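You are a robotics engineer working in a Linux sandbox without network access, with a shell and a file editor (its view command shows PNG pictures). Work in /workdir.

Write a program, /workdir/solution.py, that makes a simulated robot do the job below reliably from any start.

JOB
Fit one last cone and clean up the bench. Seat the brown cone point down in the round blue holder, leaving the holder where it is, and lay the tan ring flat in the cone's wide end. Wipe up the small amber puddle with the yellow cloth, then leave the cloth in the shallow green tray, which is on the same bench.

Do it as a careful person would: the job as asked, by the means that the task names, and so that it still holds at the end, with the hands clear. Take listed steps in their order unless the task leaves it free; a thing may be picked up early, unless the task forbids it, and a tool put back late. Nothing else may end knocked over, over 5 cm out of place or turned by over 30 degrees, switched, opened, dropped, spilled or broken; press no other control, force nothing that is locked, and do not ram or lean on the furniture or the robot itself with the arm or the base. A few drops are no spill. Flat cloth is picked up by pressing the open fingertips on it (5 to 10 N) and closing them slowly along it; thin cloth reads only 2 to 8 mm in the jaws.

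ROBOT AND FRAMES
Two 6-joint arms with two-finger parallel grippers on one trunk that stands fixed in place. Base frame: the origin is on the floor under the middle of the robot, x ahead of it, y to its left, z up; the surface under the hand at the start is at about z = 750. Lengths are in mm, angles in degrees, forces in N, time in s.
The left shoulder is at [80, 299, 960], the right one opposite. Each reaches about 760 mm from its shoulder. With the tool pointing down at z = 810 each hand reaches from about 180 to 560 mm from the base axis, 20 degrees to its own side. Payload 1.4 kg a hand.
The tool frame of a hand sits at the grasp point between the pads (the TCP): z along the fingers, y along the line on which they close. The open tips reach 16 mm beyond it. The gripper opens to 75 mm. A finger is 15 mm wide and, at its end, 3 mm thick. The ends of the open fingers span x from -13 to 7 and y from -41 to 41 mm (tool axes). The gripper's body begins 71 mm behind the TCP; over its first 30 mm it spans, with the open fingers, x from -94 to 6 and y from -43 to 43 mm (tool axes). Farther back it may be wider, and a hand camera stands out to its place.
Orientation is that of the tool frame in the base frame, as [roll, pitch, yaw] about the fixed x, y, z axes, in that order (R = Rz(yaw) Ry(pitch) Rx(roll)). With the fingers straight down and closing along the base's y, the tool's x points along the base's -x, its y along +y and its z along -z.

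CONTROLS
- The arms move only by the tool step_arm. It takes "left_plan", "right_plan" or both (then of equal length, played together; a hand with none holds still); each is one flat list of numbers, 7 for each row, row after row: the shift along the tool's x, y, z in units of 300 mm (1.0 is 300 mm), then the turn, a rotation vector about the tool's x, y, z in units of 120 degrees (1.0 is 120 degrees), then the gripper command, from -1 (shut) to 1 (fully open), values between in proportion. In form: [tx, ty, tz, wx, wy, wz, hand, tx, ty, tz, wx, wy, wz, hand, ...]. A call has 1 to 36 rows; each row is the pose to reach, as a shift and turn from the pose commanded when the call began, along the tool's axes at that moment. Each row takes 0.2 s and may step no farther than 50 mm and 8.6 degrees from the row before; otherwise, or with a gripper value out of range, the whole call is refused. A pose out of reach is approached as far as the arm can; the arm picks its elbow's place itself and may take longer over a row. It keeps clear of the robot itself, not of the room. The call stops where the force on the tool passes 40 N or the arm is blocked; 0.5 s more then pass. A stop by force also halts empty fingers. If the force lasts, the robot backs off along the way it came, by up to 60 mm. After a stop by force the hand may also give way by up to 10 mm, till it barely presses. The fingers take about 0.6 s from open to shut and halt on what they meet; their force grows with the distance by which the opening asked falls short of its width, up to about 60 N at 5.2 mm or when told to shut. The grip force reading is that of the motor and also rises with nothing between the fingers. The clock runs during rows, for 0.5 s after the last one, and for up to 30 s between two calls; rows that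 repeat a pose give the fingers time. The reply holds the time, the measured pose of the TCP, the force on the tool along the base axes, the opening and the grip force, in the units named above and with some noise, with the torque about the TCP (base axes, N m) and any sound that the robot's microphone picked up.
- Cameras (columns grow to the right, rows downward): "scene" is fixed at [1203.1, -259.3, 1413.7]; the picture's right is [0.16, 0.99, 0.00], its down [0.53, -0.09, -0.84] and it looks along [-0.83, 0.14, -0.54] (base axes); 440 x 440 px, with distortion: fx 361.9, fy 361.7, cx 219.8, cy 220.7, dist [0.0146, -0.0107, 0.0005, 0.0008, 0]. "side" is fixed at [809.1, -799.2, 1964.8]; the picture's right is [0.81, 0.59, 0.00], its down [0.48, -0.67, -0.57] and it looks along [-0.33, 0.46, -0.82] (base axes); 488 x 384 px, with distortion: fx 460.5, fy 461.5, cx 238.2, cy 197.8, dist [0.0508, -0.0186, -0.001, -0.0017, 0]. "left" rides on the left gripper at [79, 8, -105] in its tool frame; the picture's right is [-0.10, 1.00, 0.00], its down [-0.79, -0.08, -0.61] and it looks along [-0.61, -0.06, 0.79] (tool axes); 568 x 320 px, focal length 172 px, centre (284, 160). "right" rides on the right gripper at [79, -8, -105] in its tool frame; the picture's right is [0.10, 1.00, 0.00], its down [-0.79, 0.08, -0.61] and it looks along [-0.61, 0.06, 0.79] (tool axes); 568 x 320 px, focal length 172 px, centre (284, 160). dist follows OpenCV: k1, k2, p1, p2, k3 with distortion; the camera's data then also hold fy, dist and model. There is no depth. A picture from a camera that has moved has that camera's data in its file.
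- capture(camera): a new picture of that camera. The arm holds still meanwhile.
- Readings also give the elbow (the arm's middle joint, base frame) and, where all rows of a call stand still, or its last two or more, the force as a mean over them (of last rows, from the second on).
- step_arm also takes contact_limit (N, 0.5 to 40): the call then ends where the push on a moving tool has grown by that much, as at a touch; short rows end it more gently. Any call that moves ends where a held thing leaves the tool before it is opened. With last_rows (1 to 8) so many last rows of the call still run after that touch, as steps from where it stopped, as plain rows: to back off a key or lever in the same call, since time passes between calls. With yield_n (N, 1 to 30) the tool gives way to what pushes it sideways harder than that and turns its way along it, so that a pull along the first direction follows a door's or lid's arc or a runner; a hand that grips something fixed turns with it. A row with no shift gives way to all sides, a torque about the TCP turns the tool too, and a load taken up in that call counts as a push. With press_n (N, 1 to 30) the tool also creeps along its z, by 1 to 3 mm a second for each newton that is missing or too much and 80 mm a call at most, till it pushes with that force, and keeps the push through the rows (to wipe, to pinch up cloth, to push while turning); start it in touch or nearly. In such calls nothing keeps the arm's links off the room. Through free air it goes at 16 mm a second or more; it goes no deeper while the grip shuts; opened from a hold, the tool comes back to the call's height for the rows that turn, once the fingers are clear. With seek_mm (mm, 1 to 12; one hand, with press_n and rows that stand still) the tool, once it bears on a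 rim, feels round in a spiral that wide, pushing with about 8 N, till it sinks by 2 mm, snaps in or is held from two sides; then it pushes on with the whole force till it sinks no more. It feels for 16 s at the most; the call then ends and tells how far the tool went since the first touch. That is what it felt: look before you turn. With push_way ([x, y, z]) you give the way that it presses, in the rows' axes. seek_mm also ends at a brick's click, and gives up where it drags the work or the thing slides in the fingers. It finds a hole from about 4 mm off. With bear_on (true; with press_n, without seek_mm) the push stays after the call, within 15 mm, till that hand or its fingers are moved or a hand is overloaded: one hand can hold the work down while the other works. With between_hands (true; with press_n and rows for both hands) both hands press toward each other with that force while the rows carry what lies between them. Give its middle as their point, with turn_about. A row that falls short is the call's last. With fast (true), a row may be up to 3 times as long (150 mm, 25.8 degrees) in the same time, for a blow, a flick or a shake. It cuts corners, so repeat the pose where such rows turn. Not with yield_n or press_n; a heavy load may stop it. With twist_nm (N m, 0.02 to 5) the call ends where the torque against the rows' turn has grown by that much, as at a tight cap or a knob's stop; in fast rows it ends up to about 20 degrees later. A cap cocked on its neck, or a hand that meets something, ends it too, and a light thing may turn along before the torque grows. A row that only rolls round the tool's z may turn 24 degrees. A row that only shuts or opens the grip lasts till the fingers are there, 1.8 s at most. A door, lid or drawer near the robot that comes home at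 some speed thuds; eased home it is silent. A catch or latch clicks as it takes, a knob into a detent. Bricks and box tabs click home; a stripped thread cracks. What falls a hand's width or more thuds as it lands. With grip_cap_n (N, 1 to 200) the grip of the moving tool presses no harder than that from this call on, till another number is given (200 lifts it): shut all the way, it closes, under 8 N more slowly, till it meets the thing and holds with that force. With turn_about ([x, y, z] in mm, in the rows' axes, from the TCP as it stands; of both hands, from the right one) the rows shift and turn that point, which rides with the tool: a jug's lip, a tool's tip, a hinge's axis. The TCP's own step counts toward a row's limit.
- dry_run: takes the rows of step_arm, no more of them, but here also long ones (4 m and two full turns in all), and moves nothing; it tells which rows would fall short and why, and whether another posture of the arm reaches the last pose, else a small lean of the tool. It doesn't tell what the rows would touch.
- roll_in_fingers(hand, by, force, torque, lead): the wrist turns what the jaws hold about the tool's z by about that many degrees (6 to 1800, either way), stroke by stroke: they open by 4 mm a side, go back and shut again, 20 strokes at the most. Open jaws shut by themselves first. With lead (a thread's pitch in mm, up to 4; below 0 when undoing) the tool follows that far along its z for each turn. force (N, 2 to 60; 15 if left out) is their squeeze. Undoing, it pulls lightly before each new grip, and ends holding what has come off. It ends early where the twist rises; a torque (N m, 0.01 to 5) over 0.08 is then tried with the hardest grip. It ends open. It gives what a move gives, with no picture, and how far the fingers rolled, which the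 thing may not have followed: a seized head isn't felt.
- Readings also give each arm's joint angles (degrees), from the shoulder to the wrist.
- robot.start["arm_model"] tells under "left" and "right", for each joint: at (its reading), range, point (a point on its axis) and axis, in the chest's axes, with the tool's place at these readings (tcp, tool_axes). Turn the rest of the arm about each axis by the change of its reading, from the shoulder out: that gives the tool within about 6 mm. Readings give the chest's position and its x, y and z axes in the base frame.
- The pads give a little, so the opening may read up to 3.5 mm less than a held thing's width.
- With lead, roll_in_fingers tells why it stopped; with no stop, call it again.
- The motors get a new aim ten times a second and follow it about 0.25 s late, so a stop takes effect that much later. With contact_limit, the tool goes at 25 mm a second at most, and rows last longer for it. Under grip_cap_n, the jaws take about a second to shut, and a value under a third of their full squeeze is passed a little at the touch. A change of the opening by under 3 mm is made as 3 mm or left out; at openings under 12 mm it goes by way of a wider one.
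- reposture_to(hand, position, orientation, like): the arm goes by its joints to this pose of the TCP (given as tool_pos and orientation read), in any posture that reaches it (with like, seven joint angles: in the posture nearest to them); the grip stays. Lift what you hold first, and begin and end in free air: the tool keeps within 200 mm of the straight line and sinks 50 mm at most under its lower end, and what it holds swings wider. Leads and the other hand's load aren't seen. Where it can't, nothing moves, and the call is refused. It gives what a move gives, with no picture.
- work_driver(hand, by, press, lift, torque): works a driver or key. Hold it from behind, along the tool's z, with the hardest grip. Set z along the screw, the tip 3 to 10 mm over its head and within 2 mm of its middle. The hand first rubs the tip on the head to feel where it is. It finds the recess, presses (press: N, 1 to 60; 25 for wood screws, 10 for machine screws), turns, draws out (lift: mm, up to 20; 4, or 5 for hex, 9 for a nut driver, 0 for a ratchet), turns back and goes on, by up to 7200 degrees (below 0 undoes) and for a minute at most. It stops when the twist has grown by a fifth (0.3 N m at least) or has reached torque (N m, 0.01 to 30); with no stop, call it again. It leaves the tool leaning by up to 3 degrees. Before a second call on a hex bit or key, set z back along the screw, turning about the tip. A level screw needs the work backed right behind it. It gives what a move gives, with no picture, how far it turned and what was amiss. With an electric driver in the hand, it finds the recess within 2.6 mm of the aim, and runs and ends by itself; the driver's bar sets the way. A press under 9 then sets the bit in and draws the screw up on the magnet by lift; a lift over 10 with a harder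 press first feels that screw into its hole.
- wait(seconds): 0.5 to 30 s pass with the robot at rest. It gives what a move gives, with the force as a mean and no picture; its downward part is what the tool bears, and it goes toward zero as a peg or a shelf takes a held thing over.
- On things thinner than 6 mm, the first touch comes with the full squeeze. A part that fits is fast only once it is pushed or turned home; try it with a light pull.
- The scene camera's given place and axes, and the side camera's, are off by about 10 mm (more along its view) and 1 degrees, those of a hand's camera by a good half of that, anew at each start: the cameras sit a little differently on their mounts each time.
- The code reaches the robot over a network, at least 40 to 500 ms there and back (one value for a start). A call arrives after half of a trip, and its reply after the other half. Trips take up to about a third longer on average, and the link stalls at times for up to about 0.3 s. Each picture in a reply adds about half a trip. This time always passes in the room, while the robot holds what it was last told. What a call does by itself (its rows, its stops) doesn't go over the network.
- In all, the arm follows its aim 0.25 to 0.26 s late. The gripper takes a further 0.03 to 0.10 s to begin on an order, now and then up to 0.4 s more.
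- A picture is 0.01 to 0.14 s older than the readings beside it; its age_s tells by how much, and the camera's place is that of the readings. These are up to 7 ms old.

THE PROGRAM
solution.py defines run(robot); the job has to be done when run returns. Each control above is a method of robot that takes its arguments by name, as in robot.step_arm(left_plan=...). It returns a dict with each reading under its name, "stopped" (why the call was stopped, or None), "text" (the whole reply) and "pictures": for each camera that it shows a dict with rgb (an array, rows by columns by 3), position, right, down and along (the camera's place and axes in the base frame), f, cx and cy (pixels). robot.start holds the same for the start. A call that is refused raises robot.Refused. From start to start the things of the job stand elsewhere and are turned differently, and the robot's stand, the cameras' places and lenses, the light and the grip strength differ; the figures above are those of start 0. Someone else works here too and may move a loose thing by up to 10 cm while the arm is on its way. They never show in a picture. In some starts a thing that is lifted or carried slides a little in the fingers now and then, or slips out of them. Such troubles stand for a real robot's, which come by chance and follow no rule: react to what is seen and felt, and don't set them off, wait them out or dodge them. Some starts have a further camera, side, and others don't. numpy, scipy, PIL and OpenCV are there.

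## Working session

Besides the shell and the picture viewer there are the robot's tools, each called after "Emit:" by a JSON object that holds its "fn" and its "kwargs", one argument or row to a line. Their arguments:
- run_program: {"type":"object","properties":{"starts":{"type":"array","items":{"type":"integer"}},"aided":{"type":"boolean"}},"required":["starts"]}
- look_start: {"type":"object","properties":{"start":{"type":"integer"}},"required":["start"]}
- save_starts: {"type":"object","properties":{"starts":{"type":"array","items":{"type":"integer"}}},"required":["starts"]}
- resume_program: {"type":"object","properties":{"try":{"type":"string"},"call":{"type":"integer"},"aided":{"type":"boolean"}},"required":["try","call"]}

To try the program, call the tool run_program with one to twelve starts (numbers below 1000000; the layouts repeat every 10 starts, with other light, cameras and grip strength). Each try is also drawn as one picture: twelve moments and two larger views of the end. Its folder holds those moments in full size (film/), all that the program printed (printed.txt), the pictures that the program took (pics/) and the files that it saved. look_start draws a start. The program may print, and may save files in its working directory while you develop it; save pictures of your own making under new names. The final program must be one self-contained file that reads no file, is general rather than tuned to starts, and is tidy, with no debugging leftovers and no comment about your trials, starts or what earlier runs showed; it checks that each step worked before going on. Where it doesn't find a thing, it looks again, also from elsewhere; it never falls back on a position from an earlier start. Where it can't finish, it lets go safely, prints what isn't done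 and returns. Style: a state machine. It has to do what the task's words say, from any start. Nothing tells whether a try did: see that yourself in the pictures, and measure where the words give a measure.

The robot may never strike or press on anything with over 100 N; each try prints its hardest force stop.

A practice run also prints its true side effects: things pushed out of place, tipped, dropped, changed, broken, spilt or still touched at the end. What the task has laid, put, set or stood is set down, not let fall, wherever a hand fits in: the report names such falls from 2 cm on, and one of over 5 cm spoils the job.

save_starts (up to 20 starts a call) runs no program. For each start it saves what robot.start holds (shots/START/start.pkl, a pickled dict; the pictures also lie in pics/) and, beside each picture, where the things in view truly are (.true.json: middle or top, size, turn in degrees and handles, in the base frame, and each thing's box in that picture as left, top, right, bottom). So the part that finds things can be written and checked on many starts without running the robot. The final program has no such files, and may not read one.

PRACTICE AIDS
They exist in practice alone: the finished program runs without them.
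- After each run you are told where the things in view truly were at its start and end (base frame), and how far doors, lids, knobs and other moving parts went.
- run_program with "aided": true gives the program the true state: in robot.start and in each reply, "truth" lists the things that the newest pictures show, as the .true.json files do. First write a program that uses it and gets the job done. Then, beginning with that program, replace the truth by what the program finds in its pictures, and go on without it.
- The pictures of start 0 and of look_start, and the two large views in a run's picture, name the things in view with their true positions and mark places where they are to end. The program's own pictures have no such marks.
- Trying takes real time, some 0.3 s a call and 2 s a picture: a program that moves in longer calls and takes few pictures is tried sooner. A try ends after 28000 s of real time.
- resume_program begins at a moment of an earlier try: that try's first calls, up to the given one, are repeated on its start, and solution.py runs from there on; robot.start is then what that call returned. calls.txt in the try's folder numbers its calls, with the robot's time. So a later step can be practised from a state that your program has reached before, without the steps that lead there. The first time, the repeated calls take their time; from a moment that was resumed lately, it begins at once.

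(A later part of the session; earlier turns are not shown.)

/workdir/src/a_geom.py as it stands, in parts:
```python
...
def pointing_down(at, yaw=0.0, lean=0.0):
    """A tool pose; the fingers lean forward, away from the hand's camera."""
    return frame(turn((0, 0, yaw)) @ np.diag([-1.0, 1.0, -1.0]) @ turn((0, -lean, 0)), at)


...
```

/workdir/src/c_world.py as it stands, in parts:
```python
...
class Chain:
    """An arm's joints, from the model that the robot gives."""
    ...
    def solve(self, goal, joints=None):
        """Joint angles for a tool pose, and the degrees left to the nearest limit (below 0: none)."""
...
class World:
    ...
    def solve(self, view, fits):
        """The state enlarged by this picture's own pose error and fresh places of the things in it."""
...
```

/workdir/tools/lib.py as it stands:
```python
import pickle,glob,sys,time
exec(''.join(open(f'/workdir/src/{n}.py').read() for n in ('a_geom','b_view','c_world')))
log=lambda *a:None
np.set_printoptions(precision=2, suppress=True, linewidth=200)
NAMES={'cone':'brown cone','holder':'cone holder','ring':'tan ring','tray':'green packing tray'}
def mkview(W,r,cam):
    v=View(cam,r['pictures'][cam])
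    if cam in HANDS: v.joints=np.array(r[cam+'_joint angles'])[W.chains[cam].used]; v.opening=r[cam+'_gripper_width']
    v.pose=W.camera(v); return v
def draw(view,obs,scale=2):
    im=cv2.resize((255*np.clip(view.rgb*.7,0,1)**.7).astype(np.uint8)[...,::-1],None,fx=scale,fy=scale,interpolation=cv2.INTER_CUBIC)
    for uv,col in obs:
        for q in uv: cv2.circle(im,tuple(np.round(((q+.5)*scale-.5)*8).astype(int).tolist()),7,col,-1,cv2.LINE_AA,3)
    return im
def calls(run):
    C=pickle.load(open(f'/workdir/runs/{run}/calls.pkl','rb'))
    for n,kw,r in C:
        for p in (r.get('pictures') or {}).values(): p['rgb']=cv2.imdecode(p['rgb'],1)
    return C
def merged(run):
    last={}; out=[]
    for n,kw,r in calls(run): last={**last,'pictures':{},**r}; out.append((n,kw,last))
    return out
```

```bash
cd /workdir && cat > tools/reach.py <<'E'
import sys; sys.path.insert(0,'/workdir/tools')
from lib import *
st=pickle.load(open('/workdir/shots/0/start.pkl','rb')); ch=Chain(st,'right')
for z in (770,860,910,960,1030):
    print('z',z)
    for lean in (0,10,15,20,25,30,35,45):
        o=[]
        for r in (150,200,300,400,450,480,510,540,570,600,630):
            q,room=ch.solve(pointing_down((60+r,-300,z),0,lean))
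            o.append(f'{r}:'+(f'{q[2]:3.0f}/{q[3]:3.0f}' if room>0 else '   -   '))
        print(f'  lean {lean:2d}',' '.join(o))
E
python3 tools/reach.py; python3 - <<'E'
import pickle,numpy as np
for s in range(0,60,3):
    st=pickle.load(open(f'/workdir/shots/{s}/start.pkl','rb')); print(st['chest position'],end=' ')
E
```

```text
z 770
  lean  0 150:153/ 19 200:141/ 23 300:115/ 33 400: 82/ 48 450: 59/ 59 480: 36/ 71 510:   -    540:   -    570:   -    600:   -    630:   -   
  lean 10 150:162/ 10 200:151/ 11 300:126/ 19 400: 97/ 31 450: 79/ 40 480: 65/ 47 510: 47/ 55 540:   -    570:   -    600:   -    630:   -   
  lean 15 150:166/  6 200:156/  5 300:132/ 12 400:104/ 23 450: 87/ 31 480: 75/ 37 510: 61/ 44 540: 40/ 54 570:   -    600:   -    630:   -   
  lean 20 150:171/  1 200:161/ -1 300:137/  4 400:111/ 15 450: 95/ 22 480: 84/ 27 510: 72/ 33 540: 56/ 41 570: 29/ 54 600:   -    630:   -   
  lean 25 150:   -    200:165/ -8 300:143/ -4 400:117/  6 450:102/ 13 480: 92/ 18 510: 81/ 23 540: 67/ 30 570: 50/ 38 600:   -    630:   -   
  lean 30 150:   -    200:170/-16 300:148/-12 400:123/ -2 450:108/  4 480: 99/  9 510: 89/ 13 540: 77/ 19 570: 63/ 26 600: 43/ 36 630:   -   
  lean 35 150:   -    200:   -    300:153/-22 400:128/-11 450:114/ -5 480:105/ -1 510: 96/  4 540: 85/  9 570: 73/ 15 600: 57/ 23 630: 33/ 35
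  lean 45 150:   -    200:   -    300:162/-43 400:138/-31 450:125/-24 480:117/-20 510:108/-15 540: 99/-11 570: 88/ -5 600: 76/  1 630: 62/  8
z 860
  lean  0 150:142/ 48 200:132/ 47 300:107/ 51 400: 74/ 64 450: 47/ 76 480:   -    510:   -    540:   -    570:   -    600:   -    630:   -   
  lean 10 150:149/ 43 200:140/ 39 300:118/ 39 400: 89/ 48 450: 70/ 56 480: 55/ 63 510: 28/ 75 540:   -    570:   -    600:   -    630:   -   
  lean 15 150:153/ 41 200:145/ 35 300:123/ 33 400: 96/ 41 450: 79/ 47 480: 66/ 52 510: 49/ 60 540:   -    570:   -    600:   -    630:   -   
  lean 20 150:156/ 39 200:149/ 31 300:129/ 27 400:103/ 33 450: 87/ 38 480: 76/ 43 510: 62/ 49 540: 43/ 58 570:   -    600:   -    630:   -   
  lean 25 150:159/ 38 200:153/ 27 300:134/ 21 400:110/ 25 450: 95/ 30 480: 85/ 34 510: 73/ 39 540: 58/ 45 570: 36/ 56 600:   -    630:   -   
  lean 30 150:163/ 37 200:157/ 24 300:139/ 14 400:116/ 17 450:102/ 22 480: 92/ 25 510: 82/ 29 540: 69/ 34 570: 53/ 41 600: 23/ 56 630:   -   
  lean 35 150:166/ 37 200:161/ 20 300:144/  8 400:122/  9 450:108/ 13 480:100/ 16 510: 90/ 20 540: 79/ 24 570: 66/ 30 600: 48/ 38 630:   -   
  lean 45 150:171/ 41 200:169/ 15 300:155/ -7 400:133/ -8 450:120/ -5 480:112/ -2 510:104/  1 540: 94/  5 570: 84/  9 600: 71/ 15 630: 56/ 22
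z 910
  lean  0 150:134/ 62 200:124/ 59 300:100/ 62 400: 65/ 74 450:   -    480:   -    510:   -    540:   -    570:   -    600:   -    630:   -   
  lean 10 150:140/ 57 200:132/ 52 300:111/ 51 400: 82/ 58 450: 61/ 66 480: 42/ 75 510:   -    540:   -    570:   -    600:   -    630:   -   
  lean 15 150:143/ 54 200:136/ 48 300:116/ 45 400: 89/ 51 450: 71/ 57 480: 56/ 63 510: 34/ 73 540:   -    570:   -    600:   -    630:   -   
  lean 20 150:146/ 52 200:139/ 45 300:121/ 39 400: 96/ 43 450: 80/ 49 480: 67/ 53 510: 52/ 60 540: 19/ 75 570:   -    600:   -    630:   -   
  lean 25 150:149/ 51 200:143/ 41 300:126/ 34 400:103/ 36 450: 88/ 40 480: 77/ 44 510: 64/ 49 540: 47/ 56 570:   -    600:   -    630:   -   
  lean 30 150:151/ 49 200:147/ 38 300:131/ 28 400:109/ 28 450: 95/ 32 480: 85/ 35 510: 74/ 39 540: 61/ 45 570: 41/ 53 600:   -    630:   -   
  lean 35 150:154/ 48 200:151/ 35 300:136/ 22 400:115/ 21 450:102/ 24 480: 93/ 26 510: 83/ 30 540: 71/ 34 570: 57/ 40 600: 34/ 51 630:   -   
  lean 45 150:160/ 47 200:159/ 30 300:147/  9 400:127/  5 450:115/  7 480:107/  8 510: 98/ 11 540: 89/ 14 570: 78/ 19 600: 65/ 24 630: 47/ 32
z 960
  lean  0 150:124/ 74 200:115/ 71 300: 91/ 73 400: 52/ 86 450:   -    480:   -    510:   -    540:   -    570:   -    600:   -    630:   -   
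  lean 10 150:129/ 68 200:122/ 64 300:101/ 62 400: 71/ 70 450: 46/ 79 480:   -    510:   -    540:   -    570:   -    600:   -    630:   -   
  lean 15 150:131/ 66 200:125/ 60 300:106/ 57 400: 79/ 62 450: 59/ 69 480: 40/ 77 510:   -    540:   -    570:   -    600:   -    630:   -   
  lean 20 150:134/ 63 200:129/ 57 300:112/ 51 400: 86/ 54 450: 69/ 60 480: 55/ 65 510: 32/ 75 540:   -    570:   -    600:   -    630:   -   
  lean 25 150:137/ 61 200:132/ 53 300:117/ 45 400: 93/ 47 450: 78/ 51 480: 66/ 55 510: 51/ 61 540: 19/ 76 570:   -    600:   -    630:   -   
  lean 30 150:140/ 59 200:136/ 50 300:122/ 40 400:100/ 40 450: 86/ 43 480: 76/ 46 510: 64/ 50 540: 47/ 57 570:   -    600:   -    630:   -   
  lean 35 150:142/ 57 200:140/ 46 300:127/ 34 400:107/ 32 450: 93/ 34 480: 84/ 37 510: 74/ 40 540: 61/ 45 570: 42/ 53 600:   -    630:   -   
  lean 45 150:148/ 54 200:147/ 40 300:137/ 22 400:119/ 17 450:107/ 18 480: 99/ 19 510: 91/ 22 540: 81/ 25 570: 69/ 29 600: 54/ 35 630: 28/ 47
z 1030
  lean  0 150:   -    200: 98/ 87 300:   -    400:   -    450:   -    480:   -    510:   -    540:   -    570:   -    600:   -    630:   -   
  lean 10 150:111/ 83 200:104/ 80 300: 84/ 78 400:   -    450:   -    480:   -    510:   -    540:   -    570:   -    600:   -    630:   -   
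  lean 15 150:114/ 80 200:108/ 76 300: 90/ 73 400: 58/ 79 450:   -    480:   -    510:   -    540:   -    570:   -    600:   -    630:   -   
  lean 20 150:116/ 77 200:111/ 72 300: 95/ 67 400: 68/ 71 450: 44/ 79 480:   -    510:   -    540:   -    570:   -    600:   -    630:   -   
  lean 25 150:119/ 74 200:115/ 68 300:100/ 61 400: 76/ 63 450: 57/ 69 480: 40/ 75 510:   -    540:   -    570:   -    600:   -    630:   -   
  lean 30 150:122/ 71 200:118/ 64 300:105/ 56 400: 84/ 56 450: 68/ 59 480: 55/ 63 510: 36/ 71 540:   -    570:   -    600:   -    630:   -   
  lean 35 150:124/ 68 200:122/ 60 300:111/ 50 400: 91/ 48 450: 77/ 50 480: 67/ 53 510: 53/ 58 540: 31/ 67 570:   -    600:   -    630:   -   
  lean 45 150:130/ 63 200:130/ 53 300:121/ 38 400:104/ 33 450: 93/ 34 480: 85/ 35 510: 75/ 37 540: 64/ 41 570: 49/ 47 600:   -    630:   -   
[0.0, -0.0, 959.9] [0.0, 0.1, 959.9] [-0.0, -0.1, 959.9] [0.1, 0.0, 960.0] [0.0, -0.1, 959.9] [-0.0, 0.0, 960.1] [0.1, 0.0, 959.9] [0.1, 0.2, 960.1] [-0.1, -0.1, 960.1] [-0.0, 0.1, 959.8] [0.0, 0.2, 960.0] [-0.2, 0.1, 960.0] [-0.0, -0.1, 960.2] [0.1, -0.1, 959.9] [0.1, -0.2, 960.1] [-0.0, 0.1, 960.0] [0.0, -0.1, 960.0] [-0.2, 0.0, 959.9] [-0.0, 0.2, 960.0] [0.0, -0.1, 959.9] 
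```

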